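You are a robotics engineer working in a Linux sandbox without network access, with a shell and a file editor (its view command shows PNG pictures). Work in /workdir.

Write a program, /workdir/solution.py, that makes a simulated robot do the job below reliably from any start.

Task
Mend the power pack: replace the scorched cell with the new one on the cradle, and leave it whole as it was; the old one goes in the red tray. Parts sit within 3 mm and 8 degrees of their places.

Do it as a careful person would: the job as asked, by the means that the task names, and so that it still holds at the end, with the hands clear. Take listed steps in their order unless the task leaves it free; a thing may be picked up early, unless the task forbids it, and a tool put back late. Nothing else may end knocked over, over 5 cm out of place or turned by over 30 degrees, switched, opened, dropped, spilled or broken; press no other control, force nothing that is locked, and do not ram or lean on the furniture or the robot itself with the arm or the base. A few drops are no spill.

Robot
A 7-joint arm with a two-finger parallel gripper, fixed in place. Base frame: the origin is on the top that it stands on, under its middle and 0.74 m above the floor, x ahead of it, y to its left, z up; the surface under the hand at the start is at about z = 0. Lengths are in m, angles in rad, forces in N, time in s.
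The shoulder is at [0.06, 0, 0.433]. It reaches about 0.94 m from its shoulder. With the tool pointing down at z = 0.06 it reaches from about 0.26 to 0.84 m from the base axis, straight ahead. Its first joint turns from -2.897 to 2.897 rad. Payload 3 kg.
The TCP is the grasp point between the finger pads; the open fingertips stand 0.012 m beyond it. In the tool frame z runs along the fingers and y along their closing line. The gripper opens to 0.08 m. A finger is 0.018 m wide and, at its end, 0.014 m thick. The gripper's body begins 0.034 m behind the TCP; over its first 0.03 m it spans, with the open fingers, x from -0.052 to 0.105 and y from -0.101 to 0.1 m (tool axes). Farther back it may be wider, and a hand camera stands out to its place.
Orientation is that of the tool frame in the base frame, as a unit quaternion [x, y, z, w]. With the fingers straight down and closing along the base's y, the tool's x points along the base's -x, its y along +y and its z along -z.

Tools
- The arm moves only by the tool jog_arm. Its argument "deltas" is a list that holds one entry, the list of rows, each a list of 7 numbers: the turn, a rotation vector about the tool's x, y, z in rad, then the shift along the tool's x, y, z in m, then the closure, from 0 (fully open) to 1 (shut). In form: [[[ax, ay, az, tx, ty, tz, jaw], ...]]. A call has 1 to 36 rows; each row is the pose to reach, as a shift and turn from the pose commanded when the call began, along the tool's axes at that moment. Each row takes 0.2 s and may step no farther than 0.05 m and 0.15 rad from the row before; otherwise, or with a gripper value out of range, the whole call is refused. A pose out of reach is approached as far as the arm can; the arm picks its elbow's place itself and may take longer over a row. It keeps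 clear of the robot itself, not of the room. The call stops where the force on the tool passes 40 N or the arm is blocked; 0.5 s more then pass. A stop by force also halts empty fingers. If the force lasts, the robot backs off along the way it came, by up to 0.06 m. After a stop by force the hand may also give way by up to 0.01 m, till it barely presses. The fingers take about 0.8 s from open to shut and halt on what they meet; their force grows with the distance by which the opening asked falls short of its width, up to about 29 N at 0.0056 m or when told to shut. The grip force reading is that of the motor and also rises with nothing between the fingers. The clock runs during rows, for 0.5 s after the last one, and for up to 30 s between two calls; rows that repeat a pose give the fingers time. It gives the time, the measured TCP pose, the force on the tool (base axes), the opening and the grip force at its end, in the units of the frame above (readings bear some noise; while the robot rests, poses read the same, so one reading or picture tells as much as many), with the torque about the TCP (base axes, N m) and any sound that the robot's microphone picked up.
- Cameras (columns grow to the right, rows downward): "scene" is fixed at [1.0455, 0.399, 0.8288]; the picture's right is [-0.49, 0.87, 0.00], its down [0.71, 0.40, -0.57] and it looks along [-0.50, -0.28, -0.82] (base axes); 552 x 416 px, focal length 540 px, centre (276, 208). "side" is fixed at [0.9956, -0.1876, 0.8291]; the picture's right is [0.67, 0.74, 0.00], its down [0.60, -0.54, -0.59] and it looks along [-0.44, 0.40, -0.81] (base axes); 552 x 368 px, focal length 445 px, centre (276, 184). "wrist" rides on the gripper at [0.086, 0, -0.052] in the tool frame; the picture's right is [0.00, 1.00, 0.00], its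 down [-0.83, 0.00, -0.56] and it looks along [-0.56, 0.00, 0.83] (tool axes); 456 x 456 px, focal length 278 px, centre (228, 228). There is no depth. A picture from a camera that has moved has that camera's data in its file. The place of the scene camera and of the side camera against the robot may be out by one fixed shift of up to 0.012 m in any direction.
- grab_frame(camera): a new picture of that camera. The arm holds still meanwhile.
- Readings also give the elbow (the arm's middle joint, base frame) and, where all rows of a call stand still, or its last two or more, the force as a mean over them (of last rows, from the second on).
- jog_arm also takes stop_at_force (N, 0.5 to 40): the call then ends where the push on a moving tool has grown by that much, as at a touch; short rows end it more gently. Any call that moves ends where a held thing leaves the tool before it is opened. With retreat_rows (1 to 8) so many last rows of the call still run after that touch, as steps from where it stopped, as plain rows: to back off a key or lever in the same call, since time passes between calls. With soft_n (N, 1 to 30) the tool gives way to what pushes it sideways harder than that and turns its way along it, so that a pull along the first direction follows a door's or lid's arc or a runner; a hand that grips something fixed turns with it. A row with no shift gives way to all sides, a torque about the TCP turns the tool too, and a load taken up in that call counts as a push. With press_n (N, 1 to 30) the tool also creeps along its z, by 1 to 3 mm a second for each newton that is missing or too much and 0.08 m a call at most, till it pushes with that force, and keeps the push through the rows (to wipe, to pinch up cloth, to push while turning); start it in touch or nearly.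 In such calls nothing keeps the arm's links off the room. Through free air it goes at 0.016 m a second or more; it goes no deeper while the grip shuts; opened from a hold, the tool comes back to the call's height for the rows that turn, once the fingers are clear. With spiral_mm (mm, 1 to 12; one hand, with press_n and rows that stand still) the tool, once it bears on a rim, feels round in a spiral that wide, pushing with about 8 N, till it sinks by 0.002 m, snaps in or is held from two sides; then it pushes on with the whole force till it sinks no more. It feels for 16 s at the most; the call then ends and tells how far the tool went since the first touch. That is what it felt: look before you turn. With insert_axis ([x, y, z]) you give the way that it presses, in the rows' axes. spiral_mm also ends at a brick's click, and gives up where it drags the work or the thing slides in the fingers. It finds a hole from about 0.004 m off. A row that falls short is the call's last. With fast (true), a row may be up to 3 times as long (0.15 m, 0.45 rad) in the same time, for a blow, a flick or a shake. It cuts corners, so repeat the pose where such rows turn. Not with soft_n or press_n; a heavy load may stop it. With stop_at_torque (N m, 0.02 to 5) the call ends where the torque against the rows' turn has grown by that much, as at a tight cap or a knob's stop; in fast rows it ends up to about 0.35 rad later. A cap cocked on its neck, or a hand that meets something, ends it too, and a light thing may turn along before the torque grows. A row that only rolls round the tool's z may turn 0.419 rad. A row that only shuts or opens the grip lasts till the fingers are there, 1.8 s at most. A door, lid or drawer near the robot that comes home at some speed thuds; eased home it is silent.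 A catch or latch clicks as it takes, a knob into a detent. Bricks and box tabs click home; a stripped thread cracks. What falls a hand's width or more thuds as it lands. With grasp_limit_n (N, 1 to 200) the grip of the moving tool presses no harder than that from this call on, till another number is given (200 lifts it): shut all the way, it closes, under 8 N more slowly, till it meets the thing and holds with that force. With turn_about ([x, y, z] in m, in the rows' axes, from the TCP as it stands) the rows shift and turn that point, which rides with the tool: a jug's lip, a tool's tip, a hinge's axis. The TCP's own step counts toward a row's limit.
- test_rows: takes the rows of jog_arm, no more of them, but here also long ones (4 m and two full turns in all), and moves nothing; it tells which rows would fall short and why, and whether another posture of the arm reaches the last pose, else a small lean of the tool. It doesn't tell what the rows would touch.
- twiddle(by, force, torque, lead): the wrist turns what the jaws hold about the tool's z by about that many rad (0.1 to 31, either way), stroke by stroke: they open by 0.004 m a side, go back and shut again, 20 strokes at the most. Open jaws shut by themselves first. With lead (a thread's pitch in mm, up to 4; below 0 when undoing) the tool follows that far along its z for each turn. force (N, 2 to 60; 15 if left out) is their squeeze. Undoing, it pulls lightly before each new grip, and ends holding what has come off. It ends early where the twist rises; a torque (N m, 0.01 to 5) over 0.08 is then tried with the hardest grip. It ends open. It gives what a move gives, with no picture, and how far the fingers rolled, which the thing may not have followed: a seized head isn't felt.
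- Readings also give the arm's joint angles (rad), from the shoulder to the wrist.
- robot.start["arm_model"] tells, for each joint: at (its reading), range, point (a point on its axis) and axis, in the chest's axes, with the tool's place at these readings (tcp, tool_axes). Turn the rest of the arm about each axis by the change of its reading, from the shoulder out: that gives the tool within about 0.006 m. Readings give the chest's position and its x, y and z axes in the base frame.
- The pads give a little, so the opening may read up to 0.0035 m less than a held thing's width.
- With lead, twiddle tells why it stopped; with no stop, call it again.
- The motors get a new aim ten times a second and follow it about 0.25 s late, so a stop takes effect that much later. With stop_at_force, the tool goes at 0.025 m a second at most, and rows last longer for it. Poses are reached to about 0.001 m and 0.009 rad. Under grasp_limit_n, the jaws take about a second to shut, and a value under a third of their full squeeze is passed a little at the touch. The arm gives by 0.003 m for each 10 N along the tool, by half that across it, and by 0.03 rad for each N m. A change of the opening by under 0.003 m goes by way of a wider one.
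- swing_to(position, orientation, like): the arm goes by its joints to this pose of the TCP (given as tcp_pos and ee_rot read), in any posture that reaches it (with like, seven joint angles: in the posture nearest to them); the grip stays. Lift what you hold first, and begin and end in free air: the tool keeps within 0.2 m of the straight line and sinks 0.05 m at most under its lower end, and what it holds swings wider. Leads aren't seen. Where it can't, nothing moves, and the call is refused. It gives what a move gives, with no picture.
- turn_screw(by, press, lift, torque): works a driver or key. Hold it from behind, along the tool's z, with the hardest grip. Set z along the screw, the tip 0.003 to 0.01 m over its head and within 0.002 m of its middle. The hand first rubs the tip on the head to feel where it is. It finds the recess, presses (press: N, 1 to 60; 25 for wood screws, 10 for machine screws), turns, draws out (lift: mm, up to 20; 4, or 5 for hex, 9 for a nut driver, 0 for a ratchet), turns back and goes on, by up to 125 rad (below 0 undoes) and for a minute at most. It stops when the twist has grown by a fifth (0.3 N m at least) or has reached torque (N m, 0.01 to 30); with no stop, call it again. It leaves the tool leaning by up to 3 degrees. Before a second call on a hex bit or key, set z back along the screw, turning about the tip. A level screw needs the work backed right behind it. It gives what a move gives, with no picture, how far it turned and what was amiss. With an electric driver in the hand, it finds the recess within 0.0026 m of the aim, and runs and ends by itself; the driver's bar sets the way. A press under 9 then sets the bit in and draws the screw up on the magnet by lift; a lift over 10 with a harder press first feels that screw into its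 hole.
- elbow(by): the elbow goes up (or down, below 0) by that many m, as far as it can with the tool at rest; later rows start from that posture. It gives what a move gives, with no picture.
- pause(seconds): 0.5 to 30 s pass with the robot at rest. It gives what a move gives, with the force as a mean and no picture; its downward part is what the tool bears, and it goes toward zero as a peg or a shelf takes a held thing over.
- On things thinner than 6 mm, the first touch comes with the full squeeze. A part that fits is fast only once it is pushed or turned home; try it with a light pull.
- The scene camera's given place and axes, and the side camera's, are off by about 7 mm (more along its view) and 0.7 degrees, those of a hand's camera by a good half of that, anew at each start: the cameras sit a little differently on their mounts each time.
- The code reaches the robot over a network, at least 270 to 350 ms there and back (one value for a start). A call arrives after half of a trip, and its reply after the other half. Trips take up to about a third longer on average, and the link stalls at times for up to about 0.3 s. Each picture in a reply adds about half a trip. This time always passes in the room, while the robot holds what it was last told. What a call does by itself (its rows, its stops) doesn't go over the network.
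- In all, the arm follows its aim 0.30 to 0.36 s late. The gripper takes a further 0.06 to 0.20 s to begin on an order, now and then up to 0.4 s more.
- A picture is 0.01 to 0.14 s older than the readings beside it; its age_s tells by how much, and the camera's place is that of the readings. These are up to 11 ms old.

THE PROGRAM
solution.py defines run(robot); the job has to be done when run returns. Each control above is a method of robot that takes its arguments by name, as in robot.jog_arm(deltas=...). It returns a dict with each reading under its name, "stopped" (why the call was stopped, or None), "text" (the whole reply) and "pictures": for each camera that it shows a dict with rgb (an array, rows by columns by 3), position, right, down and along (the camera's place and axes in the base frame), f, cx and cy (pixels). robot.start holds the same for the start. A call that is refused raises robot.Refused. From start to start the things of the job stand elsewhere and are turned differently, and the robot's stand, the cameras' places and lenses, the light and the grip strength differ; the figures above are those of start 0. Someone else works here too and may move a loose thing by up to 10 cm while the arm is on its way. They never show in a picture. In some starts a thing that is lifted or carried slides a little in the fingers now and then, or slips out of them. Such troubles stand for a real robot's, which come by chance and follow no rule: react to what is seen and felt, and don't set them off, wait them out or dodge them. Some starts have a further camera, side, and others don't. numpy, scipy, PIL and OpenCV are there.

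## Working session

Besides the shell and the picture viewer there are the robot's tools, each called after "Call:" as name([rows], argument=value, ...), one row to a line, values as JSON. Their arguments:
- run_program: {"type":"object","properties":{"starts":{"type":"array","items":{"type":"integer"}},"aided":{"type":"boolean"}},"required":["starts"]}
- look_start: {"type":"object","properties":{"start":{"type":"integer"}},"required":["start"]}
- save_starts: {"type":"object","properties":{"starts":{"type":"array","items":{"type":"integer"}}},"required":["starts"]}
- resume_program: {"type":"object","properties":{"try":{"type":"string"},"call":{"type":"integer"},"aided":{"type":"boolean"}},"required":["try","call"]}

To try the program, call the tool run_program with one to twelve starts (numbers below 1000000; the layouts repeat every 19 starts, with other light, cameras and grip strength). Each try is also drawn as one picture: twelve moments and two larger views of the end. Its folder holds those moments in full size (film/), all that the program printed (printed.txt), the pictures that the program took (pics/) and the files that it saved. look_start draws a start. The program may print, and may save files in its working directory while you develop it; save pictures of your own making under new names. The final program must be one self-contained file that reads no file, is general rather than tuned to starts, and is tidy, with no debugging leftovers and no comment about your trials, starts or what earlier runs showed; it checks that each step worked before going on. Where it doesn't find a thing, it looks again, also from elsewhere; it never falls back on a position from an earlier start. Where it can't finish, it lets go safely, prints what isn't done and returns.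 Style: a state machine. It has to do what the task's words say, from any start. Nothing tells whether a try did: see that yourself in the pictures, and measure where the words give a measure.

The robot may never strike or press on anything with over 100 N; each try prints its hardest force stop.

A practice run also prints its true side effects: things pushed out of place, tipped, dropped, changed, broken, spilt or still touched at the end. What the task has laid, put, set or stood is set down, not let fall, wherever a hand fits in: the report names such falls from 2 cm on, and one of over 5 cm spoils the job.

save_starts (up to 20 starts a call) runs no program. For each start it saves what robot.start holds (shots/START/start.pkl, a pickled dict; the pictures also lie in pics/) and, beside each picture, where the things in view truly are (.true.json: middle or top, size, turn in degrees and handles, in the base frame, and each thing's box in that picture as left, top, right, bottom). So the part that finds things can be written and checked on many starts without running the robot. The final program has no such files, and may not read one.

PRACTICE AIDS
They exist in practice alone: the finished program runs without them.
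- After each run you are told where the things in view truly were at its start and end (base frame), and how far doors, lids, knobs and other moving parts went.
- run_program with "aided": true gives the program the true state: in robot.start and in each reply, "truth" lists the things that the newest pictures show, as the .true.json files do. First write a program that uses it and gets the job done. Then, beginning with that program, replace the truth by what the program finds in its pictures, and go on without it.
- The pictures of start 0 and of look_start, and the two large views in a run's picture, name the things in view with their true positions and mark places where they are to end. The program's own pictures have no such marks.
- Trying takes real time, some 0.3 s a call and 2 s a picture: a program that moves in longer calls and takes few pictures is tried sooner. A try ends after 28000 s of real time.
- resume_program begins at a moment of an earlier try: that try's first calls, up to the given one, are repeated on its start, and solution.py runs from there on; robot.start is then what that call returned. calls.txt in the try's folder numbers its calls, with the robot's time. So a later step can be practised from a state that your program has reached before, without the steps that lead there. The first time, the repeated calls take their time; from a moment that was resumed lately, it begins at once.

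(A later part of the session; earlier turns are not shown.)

```bash
cd /workdir; ls; wc -l src/*; cat mk.sh; cat src/a_head.py src/b_models.py
```

```text
dev
lg.sh
mk.sh
pics
runs
shots
solution.py
src
start0
   88 src/a_head.py
  146 src/b_models.py
  251 src/c_vision.py
  206 src/d_arm.py
  197 src/e_bench.py
  600 src/f_job.py
  121 src/z_hook.py
 1609 total
#!/bin/sh
# mk.sh [dev]
cd /workdir
if [ "$1" = dev ]; then cat src/[a-z]_*.py > solution.py; else cat src/[a-y]_*.py > solution.py; fi
python3 -m py_compile solution.py && wc -l solution.py; rm -rf __pycache__
"""Mend the power pack: open it, swap the scorched cell for the new one, and close it again.

The hand camera finds each part by fitting a wire model of it to the edges in the pictures, on the
table and again between the fingers. A state machine works through a list of moves (part, goal).

Poses are 4 x 4 matrices. A part's frame has its origin in the part's middle, x along the pack and z
up; a cell's x points to its red end. The pack's frame lies on the table under the pack's middle.
"""
import contextlib
import itertools
import math
from collections import namedtuple

import cv2
import numpy as np
from numpy.linalg import inv, norm
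from scipy.optimize import least_squares
from scipy.spatial.transform import Rotation


# ---------------------------------------------------------------------------------------- geometry

def pose(x=0.0, y=0.0, z=0.0, roll=0.0, pitch=0.0, yaw=0.0):
    """A shift, and a turn given as a rotation vector."""
    matrix = np.eye(4)
    matrix[:3, :3] = cv2.Rodrigues(np.array([roll, pitch, yaw], float))[0]
    matrix[:3, 3] = x, y, z
    return matrix


def frame_of(origin, axes):
    """The pose with this origin and these x, y and z axes."""
    return pose(*origin, *Rotation.from_matrix(np.transpose(axes)).as_rotvec())


def vector(matrix):
    """The six numbers that pose() makes this matrix from."""
    return np.r_[matrix[:3, 3], Rotation.from_matrix(matrix[:3, :3]).as_rotvec()]


def apply(matrix, points):
    return np.asarray(points) @ matrix[:3, :3].T + matrix[:3, 3]


def raised(matrix, by):
    return pose(z=by) @ matrix


def at_height(matrix, z):
    return raised(matrix, z - matrix[2, 3])


def heading(matrix):
    """The direction of a frame's x axis on the table."""
    return math.atan2(matrix[1, 0], matrix[0, 0])


def level(matrix):
    """The upright frame with the same place and heading."""
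    return pose(*matrix[:3, 3], yaw=heading(matrix))


def wrap(angle):
    return (angle + math.pi) % (2 * math.pi) - math.pi


def blend(start, end, share):
    """The pose that lies this share of the straight way from start to end."""
    return start @ pose(*share * vector(inv(start) @ end))


def corners(low, high):
    return np.array(list(itertools.product(*zip(low, high))))


def lattice(low, high, step):
    """Points that fill a box, its faces included."""
    spans = [np.linspace(a, b, math.ceil((b - a) / step) + 1) for a, b in zip(low, high)]
    return np.stack(np.meshgrid(*spans, indexing='ij'), -1).reshape(-1, 3)


def ramp(value, zero, one):
    return np.clip((value - zero) / (one - zero), 0, 1)


X_AXIS = np.array([1.0, 0, 0])
DOWN = pose(roll=math.pi)       # the tool in the frame of an upright part that it holds
HALF_TURN = pose(yaw=math.pi)


# ------------------------------------------------------------------------------------- wire models

# How much a pixel looks like a material, from its log brightness and its log red-to-blue and
# green-to-magenta ratios, all three less those of the table.
MATERIALS = {
    'table': lambda light, warm, green: (ramp(warm, -0.075, -0.045) * ramp(warm, 0.22, 0.15)
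                                         * ramp(abs(green), 0.07, 0.04) * ramp(light, -1.4, -1.1)),
    'black': lambda light, warm, green: (ramp(light, -0.55, -0.9) * ramp(abs(warm + 0.2), 0.4, 0.25)
                                         * ramp(abs(green), 0.25, 0.15)),
    'steel': lambda light, warm, green: (ramp(warm, -0.05, -0.12) * ramp(warm, -0.4, -0.3)
                                         * ramp(light, -1.1, -0.7) * ramp(abs(green), 0.2, 0.1)),
    'cream': lambda light, warm, green: (ramp(warm, -0.03, -0.08) * ramp(warm, -0.21, -0.16)
                                         * ramp(light, -0.8, -0.4)),
    'blue': lambda light, warm, green: ramp(warm, -0.45, -0.7) * ramp(green, -0.25, -0.15),
    'green': lambda light, warm, green: ramp(green, 0.12, 0.3),
    'purple': lambda light, warm, green: ramp(green, -0.14, -0.24) * ramp(warm, 0.0, -0.2),
    'red': lambda light, warm, green: ramp(green, -0.15, -0.28) * ramp(warm, 0.2, 0.45),
    'any': lambda light, warm, green: np.ones_like(light),
}

Box = namedtuple('Box', 'low high material')
EDGE = np.dtype([('point', 'f8', 3), ('span', 'f8', 3), ('faces', 'f8', (2, 3)), ('crease', '?'),
                 ('material', 'U6')])


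def box(x, y, z, material='any'):
    """A box from its ranges in mm; a single number is a half width about zero."""
    ranges = np.array([(-r, r) if np.isscalar(r) else sorted(r) for r in (x, y, z)]) / 1000
    return Box(ranges[:, 0], ranges[:, 1], material)


def box_edges(solid, others):
    """Samples on a box's edges, but not where another box of the same material goes on flush."""
    unit, edges = np.eye(3), []
    for axis, sides in itertools.product(range(3), itertools.product((-1, 1), repeat=2)):
        faces = [side * unit[(axis + 1 + i) % 3] for i, side in enumerate(sides)]
        corner = np.where(faces[0] + faces[1] > 0, solid.high, solid.low)
        length = solid.high[axis] - solid.low[axis]
        count = int(min(length / 0.0025, 12 + length / 0.008))
        for step in range(count):
            point = corner + unit[axis] * length * (0.05 + 0.9 * (step + 0.5) / count)
            beside = point + 1e-4 * np.outer((1, -1), faces[0] - faces[1])
            if not any(((beside > o.low) & (beside < o.high)).all(1).any()
                       for o in others if o.material == solid.material):
                edges.append((point, unit[axis] * length / count, faces, solid.material != 'black',
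                              solid.material))
    return edges


def outward(angle):
    return np.array([0, math.cos(angle), math.sin(angle)])


def rod_edges(start, end, radius, material):
    """Samples on the outline of a rod along x, from sizes in mm."""
    half = math.pi / 24
    return [((x * X_AXIS + radius * outward(angle)) / 1000, 0.003 * X_AXIS,
             (outward(angle - half), outward(angle + half)), False, material)
            for angle in np.arange(24) * 2 * half
            for x in np.linspace(start + 2, end - 2, round((end - start) / 3.3))]


def ring_edges(x, radius, kind):
    """Samples on a circle round x, from sizes in mm: a rod's rounded end, a band on it, or a disc."""
    edges, cap = [], math.copysign(1, x) * X_AXIS
    for angle in np.arange(24) * math.pi / 12:
        out = outward(angle)
        faces = {'end': (out, cap), 'band': (out, out), 'disc': (cap, cap)}[kind]
        edges.append(((x * X_AXIS + radius * out) / 1000, radius * math.pi / 12000 * np.cross(X_AXIS, out),
                      faces, kind != 'end', 'any'))
    return edges


def placed(frame, edges):
    turn = frame[:3, :3].T
    return [(apply(frame, point), span @ turn, np.array(faces) @ turn, *rest)
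            for point, span, faces, *rest in edges]


class Shape:
    """Edge samples to look for in a picture, and the boxes that hide what lies behind them."""

    def __init__(self, boxes, edges=(), cores=()):
        self.boxes = [*boxes, *cores]
        self.edges = np.array([e for b in boxes for e in box_edges(b, boxes)] + list(edges), EDGE)
        self.low = self.edges['point'].min(0)
        self.high = self.edges['point'].max(0)
        self.hull = list(boxes) or [Box(self.low, self.high, 'any')]
        self.corners = corners(self.low, self.high)


def hidden(eye, points, boxes):
    """Which points a box hides from the eye."""
    result = np.zeros(len(points), bool)
    ray = points - eye + 1e-12
    for solid in boxes:
        first, second = (solid.low + 2e-4 - eye) / ray, (solid.high - 2e-4 - eye) / ray
        enter, leave = np.minimum(first, second).max(1), np.maximum(first, second).min(1)
        result |= (enter < leave) & (enter < 1) & (leave > 0)
    return result


def finger_boxes(opening):
    """The fingers in the tool's frame."""
    half = opening * 500
    return [b for side in (-1, 1) for b in (
        box(11, (side * (half + 0.5), side * (half + 18)), (-13, 13)),
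        box(11, (side * (half + 7), side * (half + 30)), (-28, -4)),
        box(17, (side * (half + 3), side * (half + 36)), (-50, -24)))]


def cell_shape(wrapper):
    rings = ((-32.7, 9.4, 'end'), (30.9, 9.4, 'end'), (20, 9.4, 'band'), (30.5, 9.4, 'band'),
             (-33.2, 7, 'disc'), (32.4, 4.1, 'disc'))
    return Shape([], rod_edges(-32, 20, 9.4, wrapper) + rod_edges(20, 30.5, 9.4, 'red')
                 + [edge for ring in rings for edge in ring_edges(*ring)], cores=[box((-32, 30), 6.3, 6.3)])


def board_boxes(floor):
    """The green board with its connector, chips and solder pads, lying at this height in mm."""
    top = floor + 1.8
    return [box(55, 8, (floor, top), 'green'), box(13, 7, (top, floor + 10), 'black'),
            *[box((end * near, end * far), half, (top, top + height), material)
              for end in (-1, 1) for near, far, half, height, material in (
                  (22, 30, 4, 1.2, 'black'), (37.2, 43.2, 4, 1.2, 'black'), (47.6, 53.6, 5, 0.5, 'any'))]]


HOLDER_BOXES = [box(185, 37.5, (0, 12), 'steel'), box(166, 24, (12, 15), 'black'),
                box((160, 180), 15, (15, 20), 'blue'), box((-160, -180), 15, (15, 20), 'blue')]
SCREW_HEADS = [edge for x in (-0.172, 0.172)
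               for edge in placed(pose(x, pitch=-math.pi / 2), ring_edges(24.5, 5, 'disc'))]
HOLDER = Shape(HOLDER_BOXES, SCREW_HEADS)
CLOSED_PACK = Shape(HOLDER_BOXES + [box(151, 20, (15, 49), 'black')], SCREW_HEADS)
COVER = Shape([box(151, 20, 17, 'black')])
CLIP = Shape([box(9, 14.5, (10.3, 11.5), 'steel'), box(9, (13.3, 14.5), (-11.5, 10.3), 'steel'),
              box(9, (-13.3, -14.5), (-11.5, 10.3), 'steel')])
BARE_RETAINER = Shape([box(147, 12.25, 4.5, 'cream')] + [
    box((end * 56, end * 58), (side * 3, side * 10.5), (4.5, 8)) for end in (-1, 1) for side in (-1, 1)])
RETAINER = Shape(BARE_RETAINER.boxes + board_boxes(4.5))
BOARD = Shape(board_boxes(-5))
BAYS = Shape([box(149, 10, (15, 33))])
STAND = Shape([box((-225, 132), (-140, 220), (75, 100))])      # the plate that the arm stands on
TRAY = Shape([box(70, 60, (0, 22), 'red')])
NEW_CELL, OLD_CELL = cell_shape('purple'), cell_shape('any')
```

```bash
cd /workdir; cat src/c_vision.py src/d_arm.py
```

```text
# ------------------------------------------------------------------------------------------ vision

RANDOM = np.random.default_rng(0)
HAND_CAMERA = pose(0.0864, 0, -0.052, pitch=-0.5973) @ pose(yaw=math.pi / 2)    # in the tool's frame


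class Camera:
    """What is learnt about a camera: how it sits on its mount, and the table's colour in it."""

    def __init__(self):
        self.mount = np.eye(4)
        self.table = None

    def table_tone(self, tone, relearn):
        """The table is the warmest of the common pale colours; its brightness drifts with exposure."""
        pixels = tone[::3, ::3].reshape(-1, 3)
        pixels = pixels[pixels[:, 0] > 4.1]
        if relearn or self.table is None:
            pale = pixels[abs(pixels[:, 2] - 0.05) < 0.07]
            tints = np.arange(-0.2, 0.6, 0.01)
            counts = (abs(pale[:, 1, None] - tints) < 0.025).sum(0)
            tint = max(t for i, t in enumerate(tints)
                       if counts[i] >= max(counts[max(0, i - 5):i + 6].max(), 0.25 * counts.max()))
            near = pale[abs(pale[:, 1] - tint) < 0.03]
            self.table = np.median(near, 0) if len(near) else np.array([4.9, 0.2, 0.05])
        near = pixels[(abs(pixels[:, 1:] - self.table[1:]) < 0.04).all(1)]
        if len(near) > 1000:
            self.table[0] = np.median(near[:, 0])
        return self.table


class View:
    """One picture. With an opening it is the hand camera's, and the fingers hide a part of it."""

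    def __init__(self, picture, camera, opening=None, relearn=False):
        self.camera, self.opening = camera, opening
        self.given = frame_of(picture['position'], [picture[axis] for axis in ('right', 'down', 'along')])
        self.tool = self.given @ inv(HAND_CAMERA)
        self.focal, self.centre = picture['f'], np.array([picture['cx'], picture['cy']]) - 0.5
        rgb = cv2.GaussianBlur(np.asarray(picture['rgb'], 'f4'), (0, 0), 0.7)
        opponents = np.array([[1 / 3, 1, -0.5], [1 / 3, 0, 1], [1 / 3, -1, -0.5]], 'f4')
        self.contrast = rgb @ opponents * np.float32([1, 1.5, 1.5])
        tone = np.log(rgb + 6) @ opponents
        self.tone = (tone - camera.table_tone(tone, relearn)).astype('f4')
        self.size = np.array(rgb.shape[1::-1])
        self.likenesses = {}

    @property
    def eye(self):
        return self.given @ self.camera.mount

    def likeness(self, material):
        if material not in self.likenesses:
            self.likenesses[material] = MATERIALS[material](*cv2.split(self.tone))
        return self.likenesses[material]

    def project(self, points, eye=None):
        local = apply(inv(self.eye if eye is None else eye), points)
        return local[..., :2] / np.maximum(local[..., 2:], 1e-4) * self.focal + self.centre

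    def shows(self, points):
        """Which points lie in the picture and not behind a finger."""
        pixels = self.project(points)
        inside = ((pixels > 3) & (pixels < self.size - 4)).all(1)
        if self.opening is not None:
            to_tool = inv(self.tool)
            inside[inside] = ~hidden((to_tool @ self.eye)[:3, 3], apply(to_tool, points[inside]),
                                     finger_boxes(self.opening))
        return inside

    def read(self, image, points):
        """An image's values at points in the room; NaN where the picture doesn't show them."""
        column, row = np.clip(self.project(points).round(), 0, self.size - 1).astype(int).T
        return np.where(self.shows(points), image[row, column], np.nan)


def sample(image, pixels):
    flat = pixels.reshape(len(pixels), -1, 2).astype('f4')
    values = cv2.remap(image, flat, None, cv2.INTER_LINEAR, borderMode=cv2.BORDER_REPLICATE)
    return values.reshape(pixels.shape[:-1] + image.shape[2:])


def visible_edges(view, shape, place, blockers):
    eye = (inv(place) @ view.eye)[:3, 3]
    rays = eye - shape.edges['point']
    facing = np.einsum('nfk,nk->nf', shape.edges['faces'], rays) > 0
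    edges = shape.edges[(facing[:, 0] != facing[:, 1]) | (facing.all(1) & shape.edges['crease'])]
    points = apply(place, edges['point'])
    clear = view.shows(points) & ~hidden(eye, edges['point'], shape.boxes)
    for other, where in blockers:
        to_other = inv(where)
        clear &= ~hidden((to_other @ view.eye)[:3, 3], apply(to_other, points), other.boxes)
    return edges[clear]


def edge_candidates(view, edges, pixels, normals, reach, keep=8):
    """The strongest steps of colour on lines across the edges: their offsets and weights."""
    offsets = np.arange(-reach - 1.5, reach + 1.6, 0.5)
    lines = pixels[:, None] + offsets[:, None] * normals[:, None]
    sideways = np.linspace(-2, 2, 5)[:, None] * (normals[:, ::-1] * (1, -1))[:, None]
    profile = sample(view.contrast, lines[:, :, None] + sideways[:, None]).mean(2)
    step = norm(profile[:, 4:] - profile[:, :-4], axis=2)
    before, middle, after = step[:, :-2], step[:, 1:-1], step[:, 2:]
    strength = middle / (profile[:, 3:-3, 0] + 40)
    weights = ramp(strength, 0.02, 0.06) * strength / (strength + 0.06)
    weights *= (middle > before) & (middle >= after)
    for material in np.unique(edges['material']):
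        rows = edges['material'] == material
        inward = lines[rows, 3:-3] - 2 * normals[rows, None]
        weights[rows] *= 0.35 + 0.65 * sample(view.likeness(material), inward)
    peaks = offsets[3:-3] + 0.25 * (before - after) / np.minimum(before - 2 * middle + after, -1e-6)
    best = np.argsort(-weights, 1)[:, :keep]
    return np.take_along_axis(peaks, best, 1), np.take_along_axis(weights, best, 1)


def best_offset(slopes, peaks, weights, shares):
    """Anneal a swarm of corrections towards the one that lays the most samples on edges."""
    swarm = RANDOM.uniform(-1, 1, (5000, slopes.shape[1])).astype('f4')
    swarm[0] = 0
    travel = norm(slopes, axis=1)
    reach = math.ceil(abs(peaks[weights > 0]).max(initial=0)) + 4
    offsets = np.arange(-reach, reach + 0.1, 0.5, dtype='f4')
    for scale in (1 / 8, 1 / 14, 1 / 24, 1 / 40):
        slack = np.maximum(travel * scale, 1.0)[:, None, None]
        fits = (weights[:, None] * np.exp(-0.5 * ((offsets[:, None] - peaks[:, None]) / slack) ** 2))
        fits = (fits.max(2) * shares[:, None]).astype('f4')
        columns = np.clip(swarm @ slopes.T.astype('f4') * 2 + 2 * reach + 0.5, 0, 4 * reach).astype(int)
        scores = fits[np.arange(len(fits)), columns].sum(1) - 0.3 * (swarm ** 2).sum(1)
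        elite = swarm[np.argsort(-scores)[:40]]
        kin = np.repeat(elite, 40, 0) + RANDOM.normal(0, 1.2 * scale, (1600, slopes.shape[1]))
        kin[np.arange(0, 1600, 4), RANDOM.integers(0, slopes.shape[1], 400)] = RANDOM.uniform(-1, 1, 400)
        swarm = np.vstack([elite, kin]).astype('f4')
    return elite[0].astype(float)


Fit = namedtuple('Fit', 'pose support mount')


def align(views, shape, guess, spread, blockers=(), axes=None):
    """Move a shape from the guess until its edges lie on those in the views.

    spread limits the shift and turn along the axes (the shape's own if none are given); six more
    numbers free the camera's mount as well. support is the share of the edges that were found.
    """
    spread = np.r_[spread, np.zeros(12 - len(spread))]
    basis = np.diag(spread)[spread > 0]
    axes = guess if axes is None else axes
    state, support = np.zeros(len(basis)), 0.0

    def arrange(values):
        shift = values @ basis
        return axes @ pose(*shift[:6]) @ inv(axes) @ guess, pose(*shift[6:])

    for wide in (True, False, False):
        place, mount = arrange(state)
        nudged = [arrange(state + 0.01 * unit) for unit in np.eye(len(basis))]
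        found = []
        for view in views:
            edges = visible_edges(view, shape, place, blockers)
            if not len(edges):
                continue

            def draw(points, where=place, seat=mount):
                return view.project(apply(where, points), view.eye @ seat)

            pixels = draw(edges['point'])
            spans = (draw(edges['point'] + 0.01 * edges['span']) - pixels) * 100
            lengths = norm(spans, axis=1) + 1e-9
            normals = spans[:, ::-1] * (1, -1) / lengths[:, None]
            outward = draw(edges['point'] + 1e-4 * edges['faces'].sum(1)) - pixels
            normals[(outward * normals).sum(1) < 0] *= -1
            slopes = np.column_stack([((draw(edges['point'], *other) - pixels) * normals).sum(1) * 100
                                      for other in nudged])
            reach = int(np.clip(1.2 * norm(slopes, axis=1).max(), 5, 70)) if wide else 5
            found.append((slopes, *edge_candidates(view, edges, pixels, normals, reach),
                          np.minimum(lengths / 6, 1)))
        if sum(len(f[0]) for f in found) < 10:
            return Fit(guess, 0.0, np.eye(4))
        slopes, peaks, weights, shares = (np.concatenate(column) for column in zip(*found))
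        step = best_offset(slopes, peaks, weights, shares) if wide else np.zeros(len(basis))
        rows = np.arange(len(peaks))
        for slack in (2.0, 1.5, 1.0, 1.0, 1.0):
            pull = weights * np.exp(-0.5 * ((peaks - (slopes @ step)[:, None]) / slack) ** 2)
            match = pull.argmax(1)
            weighted = slopes.T * pull[rows, match] * shares
            step = np.linalg.solve(weighted @ slopes + np.eye(len(step)),
                                   weighted @ peaks[rows, match] - state)
        state = state + step
        support = shares @ ramp(pull[rows, match], 0.1, 0.4) / shares.sum()
    place, mount = arrange(state)
    return Fit(place, support, mount)


class Ground:
    """A square map of the table, about a frame's origin and along its axes."""

    def __init__(self, frame, reach, step):
        self.frame, self.step = at_height(level(frame), 0), step
        self.half = round(reach / step)
        ticks = np.arange(-self.half, self.half + 1) * step
        self.shape = len(ticks), len(ticks)
        x, y = np.meshgrid(ticks, ticks)
        self.points = apply(self.frame, np.c_[x.ravel(), y.ravel(), np.zeros(x.size)])

    def evidence(self, views, material, height):
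        """How much each place at this height looks like the material, on average over the views."""
        layers = np.array([v.read(v.likeness(material), self.points + (0, 0, height)) for v in views])
        return (np.nansum(layers, 0) / np.maximum(np.isfinite(layers).sum(0), 1)).reshape(self.shape)

    def covered(self, views):
        """How surely each place is hidden by something in all the views that show it."""
        layers = np.array([v.read(1 - v.likeness('table'), self.points + (0, 0, 0.003)) for v in views])
        return np.nan_to_num(np.fmin.reduce(layers) * (np.isfinite(layers).sum(0) > 1)).reshape(self.shape)

    def cells(self, points):
        cells = apply(inv(self.frame), points)[:, :2] / self.step + self.half
        return np.clip(cells.round(), 0, 2 * self.half).astype(int).T

    def lookup(self, layer, points):
        column, row = self.cells(points)
        return layer[row, column]

    def rectangles(self, inside, outside, size, gap, count=1):
        """The best (score, pose) of rectangles filled with one map and ringed, past a gap, by another."""
        def sums(image, length, width):
            kernel = tuple(2 * round(side / self.step / 2) + 1 for side in (length, width))
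            return cv2.boxFilter(image, -1, kernel, normalize=False), kernel[0] * kernel[1]

        length, width = size
        rim = 2 * gap + max(0.016, 3 * self.step)
        best, turns = np.zeros(self.shape, 'f4'), np.zeros(self.shape)
        for turn in np.arange(0, 180, np.clip(30 * width / length, 3, 15)):
            rotate = cv2.getRotationMatrix2D((self.half, self.half), turn, 1)
            core, area = sums(cv2.warpAffine(inside.astype('f4'), rotate, self.shape), length, width)
            around = cv2.warpAffine(outside.astype('f4'), rotate, self.shape)
            inner, inner_area = sums(around, length + 2 * gap, width + 2 * gap)
            outer, outer_area = sums(around, length + rim, width + rim)
            score = core / area * (outer - inner) / (outer_area - inner_area)
            score = cv2.warpAffine(score, cv2.invertAffineTransform(rotate), self.shape)
            turns[score > best] = math.radians(turn)
            best = np.maximum(best, score)
        results = []
        for _ in range(count):
            row, column = np.unravel_index(best.argmax(), self.shape)
            spot = pose((column - self.half) * self.step, (row - self.half) * self.step,
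                        yaw=turns[row, column])
            results.append((float(best[row, column]), self.frame @ spot))
            cv2.circle(best, (int(column), int(row)), round(max(width, length / 3) / self.step), 0, -1)
        return results


# --------------------------------------------------------------------------------------------- arm

SHOULDER = np.array([0.06, 0.0])
FULL_OPENING = 0.08
PLAIN_POSTURE = np.array([0, -0.25, 0, 2.5, 0, 0.89, 0])      # joint angles, with the hand high and down


class Trouble(Exception):
    """Something is not where, or not as, it was believed to be."""


class Failure(Exception):
    """The job cannot be finished."""


def radius(place):
    return norm(place[:2, 3] - SHOULDER)


def azimuth(place):
    return math.atan2(*(place[:2, 3] - SHOULDER)[::-1])


def tilt(matrix):
    """The angle between a frame's z axis and the vertical, up or down."""
    return math.acos(min(abs(matrix[2, 2]), 1))


def split(tool):
    """A tool pose as place, lean, and the heading that the last joint reaches without wrapping round."""
    hinge = np.cross((0, 0, -1), tool[:3, 2])
    lean = hinge / max(norm(hinge), 1e-9) * math.acos(np.clip(-tool[2, 2], -1, 1))
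    middle = azimuth(tool) + 1.25 * math.pi
    return np.r_[tool[:3, 3], lean[:2], middle + wrap(heading(pose(0, 0, 0, *-lean) @ tool) - middle)]


def join(values):
    return pose(*values[:5]) @ pose(yaw=values[5]) @ DOWN


def wrist_turn(tool):
    """How far the last joint stands from the middle of its range, in the plain posture."""
    return split(tool)[5] - azimuth(tool) - 1.25 * math.pi


def wrist_allows(tool):
    """Whether the hand may be turned so. Near the base, a wide turn would roll the forearm over."""
    return -2.76 < wrist_turn(tool) < np.interp(radius(tool), (0.3, 0.5), (0.6, 2.76))


def slack(tool):
    """How far the elbow and the wrist stand from their limits, in metres at the hand."""
    lean = math.asin(tool[:2, 2] @ (tool[:2, 3] - SHOULDER) / radius(tool))
    out = radius(tool) - 0.207 * math.sin(lean) - 0.088 * math.cos(lean)
    down = 0.433 - tool[2, 3] + 0.207 * tool[2, 2] + 0.088 * math.sin(lean)
    span = math.hypot(out, down)
    forearm = math.atan2(out, down) - math.acos(min((span ** 2 + 0.0476) / (0.786 * span), 1)) - 0.212
    return min(span - 0.212, 0.714 - span, 0.2 * (forearm - lean + 0.576), out)


def within_reach(tool):
    """The pose itself, or the nearest one farther out or in that the arm reaches."""
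    away = np.array([math.cos(azimuth(tool)), math.sin(azimuth(tool))])
    shifted = (pose(*shift * away) @ tool for shift in sorted(np.arange(-40, 41) * 0.005, key=abs))
    return next((place for place in shifted if slack(place) > 0), tool)


def line(start, end, step=0.04):
    """Tool poses in short steps from start, which is left out, to end."""
    first, last = split(start), split(end)
    count = math.ceil(max(norm((last - first)[:3]) / step, norm((last - first)[3:]) / 0.13, 1))
    return [join(values) for values in np.linspace(first, last, count + 1)[1:]]


def hand_points(opening):
    """Points on the underside of the hand, its camera and its fingers, in the tool's frame."""
    half = opening / 2
    solids = [((-0.035, -0.09, -0.034), (0.035, 0.09, -0.034)),
              ((-0.052, -0.101, -0.043), (0.052, 0.101, -0.043)),
              ((0.04, -0.05, -0.034), (0.105, 0.05, -0.034)),
              ((-0.06, -0.06, -0.16), (0.06, 0.06, -0.16)),
              ((-0.011, half + 0.03, -0.012), (0.011, half + 0.03, -0.012)),
              ((-0.009, half, 0.012), (0.009, half + 0.014, 0.012))]
    points = np.vstack([lattice(low, high, 0.012) for low, high in solids])
    return np.unique(np.vstack([points, points * (1, -1, 1)]), axis=0)


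class Arm:
    """The robot's calls in terms of tool poses, all in the frame that the hand camera reports."""

    def __init__(self, robot):
        self.robot, self.camera = robot, Camera()
        self.offsets = []           # the camera's account of the tool's place less the readings'
        self.sounds = ''
        self.opening = FULL_OPENING if robot.start['width'] > 0.075 else robot.start['width']
        self.note(robot.start)
        self.aim = self.tool
        self.first_view = self.view(robot.start['pictures']['wrist'])

    def note(self, reply):
        self.reading, self.width = np.array(reply['tcp_pos']), reply['width']
        self.tool = pose(*self.reading + (np.mean(self.offsets, 0) if self.offsets else 0))
        self.tool[:3, :3] = Rotation.from_quat(reply['ee_rot']).as_matrix()
        self.joints, self.stopped = np.array(reply['joint angles']), reply['stopped']
        self.sounds += str(reply.get('heard') or '')

    def view(self, picture, relearn=False):
        view = View(picture, self.camera, self.width, relearn)
        self.offsets.append(view.tool[:3, 3] - self.reading)
        self.tool = view.tool
        return view

    def look(self, relearn=False):
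        return self.view(self.robot.grab_frame(camera='wrist')['pictures']['wrist'], relearn)

    def rows(self, path):
        closure = 1 - self.opening / FULL_OPENING
        steps = [vector(inv(self.aim) @ place).tolist() for place in path]
        return [[step[3:] + step[:3] + [closure] for step in steps]]

    def follow(self, path, **options):
        """Run through the poses. True if the run ended early."""
        for first in range(0, len(path), 20):
            part = line(self.aim, path[first], 0.045) + path[first + 1:first + 20]
            self.note(self.robot.jog_arm(deltas=self.rows(part), **options))
            miss = vector(inv(part[-1]) @ self.tool)
            miss = max(norm(miss[:3]), 0.13 * norm(miss[3:]))
            self.aim = self.tool if self.stopped or miss > 0.004 else blend(part[-1], self.tool, 0.3)
            if 'left the tool' in (self.stopped or ''):
                raise Trouble('the part left the fingers')
            if self.stopped or miss > 0.025:
                return True
        return False

    def travel(self, path, roughly=False):
        """Run through free air, and come to rest at the last pose, or roughly: as near as the arm gets."""
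        if self.follow(path + path[-1:]) and (self.stopped or not roughly):
            raise Trouble('the arm did not get through')

    def rise(self, by):
        self.follow(line(self.aim, within_reach(raised(self.aim, by)), 0.02))

    def tool_at(self, joints):
        """The tool's pose at these joint angles."""
        model, tool = self.robot.start['arm_model'], pose(*self.robot.start['chest position'])
        for angle, at, point, axis in zip(joints, model['at'], model['point'], model['axis']):
            tool = tool @ pose(*point, *np.multiply(axis, angle - at)) @ inv(pose(*point))
        return tool @ frame_of(model['tcp'], model['tool_axes'])

    def bent(self, wanted, point):
        """Joint angles near the wanted ones that have the tool about upright and near a point."""
        def errors(joints):
            tool = self.tool_at(joints)
            return np.r_[(tool[:3, 3] - point) * (4, 4, 12), 1.5 * tool[:2, 2], joints - wanted]

        low, high = np.transpose(self.robot.start['arm_model']['range']) + [[0.03], [-0.03]]
        return least_squares(errors, np.clip(wanted, low, high), bounds=(low, high), ftol=1e-3).x

    def untwist(self, towards):
        """If the arm is far from its plain posture, lead its joints back, high and towards a free place."""
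        upper_arm, forearm, wrist = self.joints[2::2]
        if abs(upper_arm) < 1.2 and abs(forearm) < 1.5 and abs(wrist + wrist_turn(self.tool) + 0.8) < 2.5:
            return
        if self.aim[2, 3] < 0.1:
            self.rise(0.12 - self.aim[2, 3])
        start, here, home = self.joints, self.reading, PLAIN_POSTURE + azimuth(towards) * np.eye(7)[0]
        way = self.tool_at(home)[:3, 3] - here
        for share in np.linspace(0, 1, 9)[1:]:
            joints = self.bent(start + (home - start) * share, here + way * (share, share, min(2 * share, 1)))
            tool = self.tool_at(joints)
            with contextlib.suppress(self.robot.Refused):
                self.note(self.robot.swing_to(position=tool[:3, 3].tolist(), like=joints.tolist(),
                                              orientation=Rotation.from_matrix(tool[:3, :3]).as_quat().tolist()))
                self.aim = self.tool
                if self.stopped:
                    raise Trouble('the arm was stopped in its swing')

    def feel(self, goal, force, step=0.01):
        """Go slowly and straight towards the goal. True if it met something on the way."""
        return self.follow(line(self.aim, goal, step), stop_at_force=force)

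    def settle(self, goal, within, tries=4):
        """Close in on a nearby pose until the tool is within so many metres of it, and square."""
        for _ in range(tries):
            miss = vector(inv(goal) @ self.tool)
            if abs(miss * (1, 1, 0.3, 0.03, 0.06, 0.12)).max() < within or self.feel(goal, 8):
                break

    def set_fingers(self, opening, **options):
        self.opening = opening
        self.follow([self.aim] * 3, **options)

    def reaches(self, *goals):
        """Whether the arm gets to these poses, one after the other."""
        if not all(wrist_allows(goal) and slack(goal) > 0 for goal in goals):
            return False
        if all(slack(goal) > 0.015 and radius(goal) > 0.33 and tilt(goal) < 0.35 for goal in goals):
            return True
        way = [within_reach(tool) for tool in line(self.aim, raised(goals[0], 0.05), 0.2)]
        try:
            reply = self.robot.test_rows(deltas=self.rows([*way[len(way) // 2::4], *goals]))
        except self.robot.Refused:
            return False
        return not reply.get('would fall short')
```

```bash
cd /workdir; cat src/e_bench.py
```

```text
# ------------------------------------------------------------------------------------------- bench

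class Thing:
    """Something on the bench, and where it was last seen."""

    def __init__(self, name, shape, place=None):
        self.name, self.shape, self.place = name, shape, place


# How each kind of part is handled. It is gripped across its y, where the fingers read its width, with
# the TCP over its middle by rise. faces are the ways in which it can lie, the best first. It goes
# into its seat in stages, pausing at the given heights.
Kind = namedtuple('Kind', 'name shape material width rise faces stages snaps')
UPRIGHT, ON_END, UPSIDE_DOWN = np.eye(4), pose(pitch=-math.pi / 2), pose(pitch=math.pi)
BAR_FACES = (UPRIGHT, pose(roll=math.pi / 2), DOWN)
CLIP_FACES = (UPRIGHT, ON_END, ON_END @ pose(yaw=math.pi / 2), UPSIDE_DOWN)
KINDS = {kind.name: kind for kind in (
    Kind('cover', COVER, 'black', 0.0396, 0.006, BAR_FACES, (0.007,), True),
    Kind('clip', CLIP, 'steel', 0.0285, 0.0075, CLIP_FACES, (0.024, 0.012, 0.006), True),
    Kind('board', BOARD, 'green', 0.0155, 0.0075, BAR_FACES, (0.007,), False),
    Kind('retainer', RETAINER, 'cream', 0.0233, 0.0083, BAR_FACES, (0.009,), False),
    Kind('new cell', NEW_CELL, 'purple', 0.0174, 0.0075, (UPRIGHT,), (0.02,), False),
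    Kind('scorched cell', OLD_CELL, 'red', 0.0174, 0.0075, (UPRIGHT,), (), False))}
ROOM = 0.018                # how much wider than a part the fingers open
LEANS = (-0.42, 0.85)       # how far the hand can pitch with its fingertips on the table


class Part(Thing):
    """A thing that the hand moves. seat is its pose in the pack, spot its first choice on the table."""

    def __init__(self, name, seat, spot, at='seat'):
        self.kind = KINDS[name]
        super().__init__(name, self.kind.shape, seat)
        self.seat, self.spot = seat, spot
        self.at = at                # 'seat', 'aside', 'tray', or None if it is in no proper place
        self.face = UPRIGHT         # the way in which it lies
        self.held = None            # its pose in the tool's frame while it is held
        self.poor_holds = []        # such poses that were tried in vain
        self.leads = []             # places to look at if it is not known just how it lies
        self.is_cell, self.is_bar = name.endswith('cell'), self.kind.faces is BAR_FACES

    def points(self):
        return lattice(self.shape.low, self.shape.high, 0.012)

    def extent(self, lying):
        """The low and the high corner of the room that it takes up when it is turned this way."""
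        turned = apply(lying, self.shape.corners)
        return turned.min(0), turned.max(0)

    def span(self, face):
        """What the fingers read when they hold it across the y of this face."""
        return self.kind.width if abs(face[1, 1]) > 0.5 else np.ptp(self.extent(face), 0)[1] - 0.0004

    @property
    def width(self):
        return self.span(self.face)

    def laying(self, held):
        """The best face that the hand can lay it on with this hold: its rank, and the turn to let go in.

        The turn may fall short of the face by as much as the part will then topple by itself.
        """
        for rank, face in enumerate(self.kind.faces):
            for variant in (face, HALF_TURN @ face @ HALF_TURN):
                up = held[:3, :3] @ variant[2, :3]
                needed = math.atan2(up[0], -up[2])
                pitch = np.clip(needed, *LEANS)
                if math.hypot(needed - pitch, up[1]) < 0.45:
                    turn = DOWN @ pose(pitch=pitch) @ pose(0, 0, 0, *vector(held)[3:])
                    return rank, pose(yaw=-heading(turn @ inv(variant))) @ turn
        return len(self.kind.faces), DOWN @ pose(0, 0, 0, *vector(held)[3:])

    def tipping(self, place):
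        """How a fingertip on its upper left edge rolls a bar over: the tool's way, and the bar's new pose."""
        frame = at_height(level(place), 0)
        middle = np.vstack([corners(b.low, b.high) for b in self.shape.hull if b.low[0] < 0 < b.high[0]])
        _, edge, top = apply(inv(frame) @ place, middle).max(0)
        lap = 0.003 + 0.125 * top
        way = [(edge - lap + (top + 0.001) * math.sin(angle), top * math.cos(angle) + 0.002 * math.sin(angle))
               for angle in np.linspace(0, 1.3, 16)]
        way += [(way[-1][0] + clear, way[-1][1]) for clear in (0.003, 0.006, 0.01, 0.016)]
        hinge = frame @ pose(0, edge)
        return ([frame @ pose(0, y - self.kind.width / 2 - ROOM / 2, z + 0.012) @ DOWN for y, z in way],
                hinge @ pose(roll=-math.pi / 2) @ inv(hinge) @ place)


class Bench:
    """The pack's surroundings: where the table is bare, and what the hand has to keep clear of."""

    def __init__(self, pack, views):
        self.pack, self.things = pack, []
        self.ground = ground = Ground(pack, 0.6, 0.01)
        self.bare = ground.evidence(views, 'table', 0) > 0.5
        strip = lattice((-0.2, 0.1, 0), (0.1, 0.3, 0), 0.01)
        room = {side: ground.lookup(self.bare, apply(pack, strip * (1, side, 1))).mean()
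                for side in (-1, 1)}
        self.side = max(room, key=room.get)
        self.tall = self.carve(views)
        free_side = self.side * apply(inv(pack), ground.points)[:, 1] > -0.06
        under_arm = norm(ground.points[:, :2] - SHOULDER, axis=1) < 0.22
        self.tall[(free_side | under_arm).reshape(ground.shape)] = 0

    def carve(self, views):
        """Bounds on the height of things: the air is free where a view sees the table through it."""
        heights = np.full(len(self.ground.points), 0.3, 'f4')
        for view in views:
            flat = sum(view.likeness(material) for material in ('table', 'red', 'blue', 'purple'))
            flat = cv2.erode(cv2.medianBlur(flat, 5), np.ones((3, 3)))
            for height in np.arange(0, 0.3, 0.01):
                free = view.read(flat, self.ground.points + (0, 0, height)) > 0.6
                heights[free] = np.minimum(heights[free], height)
        return cv2.morphologyEx(heights.reshape(self.ground.shape), cv2.MORPH_CLOSE, np.ones((3, 3)))

    def admit(self, tool, opening):
        """Take note that the hand has room at this pose."""
        points = apply(tool, hand_points(opening))
        column, row = self.ground.cells(points)
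        bounds = np.full(self.tall.shape, 1, 'f4')
        np.minimum.at(bounds, (row, column), np.maximum(points[:, 2] - 0.007, 0))
        self.tall = np.minimum(self.tall, cv2.erode(bounds, np.ones((3, 3))))

    def tops(self, points, margin, skip=()):
        """The height of whatever stands within a margin of each point."""
        tops = self.ground.lookup(self.tall, points).astype(float)
        for thing in self.things:
            if thing in skip or thing.place is None:
                continue
            upright = at_height(level(thing.place), 0)
            local = apply(inv(upright), points)[:, :2]
            for solid in thing.shape.hull:
                box_corners = apply(inv(upright) @ thing.place, corners(solid.low, solid.high))
                low, high = box_corners.min(0), box_corners.max(0)
                over = ((local > low[:2] - margin) & (local < high[:2] + margin)).all(1)
                tops[over] = np.maximum(tops[over], high[2])
        return tops

    def depths(self, tools, body, margin, skip=(), floor=0.0):
        """How far points that ride with the tool reach into things, at each of the tool's poses."""
        points = np.vstack([apply(tool, body) for tool in tools])
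        tops = self.tops(points, margin, skip)
        depths = np.where(tops > max(floor, 0), tops, floor) - points[:, 2]
        return depths.reshape(len(tools), -1).max(1)

    def lifts(self, tools, opening, load=None):
        """How much higher each tool pose has to be for the hand and its load to pass freely."""
        body = hand_points(opening)
        if load:
            body = np.vstack([body, apply(load.held, load.points())])
        return np.maximum(self.depths(tools, body, 0.012, [load], 0.014) + 0.006, 0)

    def cleared(self, tool, opening, load=None):
        """The nearest pose over this one that is free and in reach."""
        for _ in range(2):
            tool = within_reach(raised(tool, self.lifts([tool], opening, load)[0]))
        return tool

    def aside(self, tool, x):
        """The tool moved, without turning, to this x on the pack's free side."""
        moved = tool.copy()
        moved[:2, 3] = apply(self.pack, (x, self.side * 0.06, 0))[:2]
        return moved

    def route(self, start, goal, opening, load=None):
        """The lowest free way, direct or by the free side, that rises and sinks only once."""
        here, there = (apply(inv(self.pack), end[:3, 3])[0] for end in (start, goal))
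        turn = [self.aside(start, there), self.aside(goal, there)]
        ways = []
        for detour in ([], turn, [self.aside(start, here), *turn]):
            if not all(wrist_allows(stop) and slack(stop) > 0 for stop in detour):
                continue
            stops = [start, *detour, goal]
            path = [start] + [within_reach(tool) for leg in zip(stops, stops[1:])
                              for tool in line(*leg, 0.02 if load else 0.04)]
            needs = np.array([tool[2, 3] for tool in path]) + self.lifts(path, opening, load)
            needs = np.max([needs, np.r_[needs[1:], 0], np.r_[0, needs[:-1]]], 0)
            heights = np.minimum(np.maximum.accumulate(needs), np.maximum.accumulate(needs[::-1])[::-1])
            ways.append((heights.max() + 0.001 * len(path), [*map(at_height, path, heights)]))
        path = min(ways, key=lambda way: way[0])[1]
        stops = [start, *map(within_reach, [path[0], *path, path[-1]]), goal]
        return [tool for leg in zip(stops, stops[1:]) for tool in line(*leg, 0.045)]

    def is_free(self, part, place, margin):
        """Whether the table is bare under a part at this place, and for a margin round it."""
        frame = at_height(level(place @ inv(part.face)), 0)
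        outline = apply(inv(frame) @ place, part.shape.corners)[:, :2]
        points = apply(frame, lattice((*outline.min(0) - margin, 0), (*outline.max(0) + margin, 0), 0.01))
        return self.ground.lookup(self.bare, points).mean() > 0.97 and not self.tops(points, 0, [part]).any()

    def spots(self, part, lying, shun):
        """Poses on the free side for a part turned this way: the best first, those that crowd a place last."""
        low, high = part.extent(lying)
        shunned = apply(inv(self.pack), shun[:3, 3])[:2] * (1, self.side)
        for x, y, _ in sorted(lattice((-0.24, 0.06, 0), (0.16, 0.3, 0), 0.01), key=lambda point: (
                (abs(point[:2] - shunned) < high[:2] + 0.065).all(), norm(point[:2] - part.spot))):
            yield self.pack @ pose(x, self.side * y, -low[2]) @ lying
```

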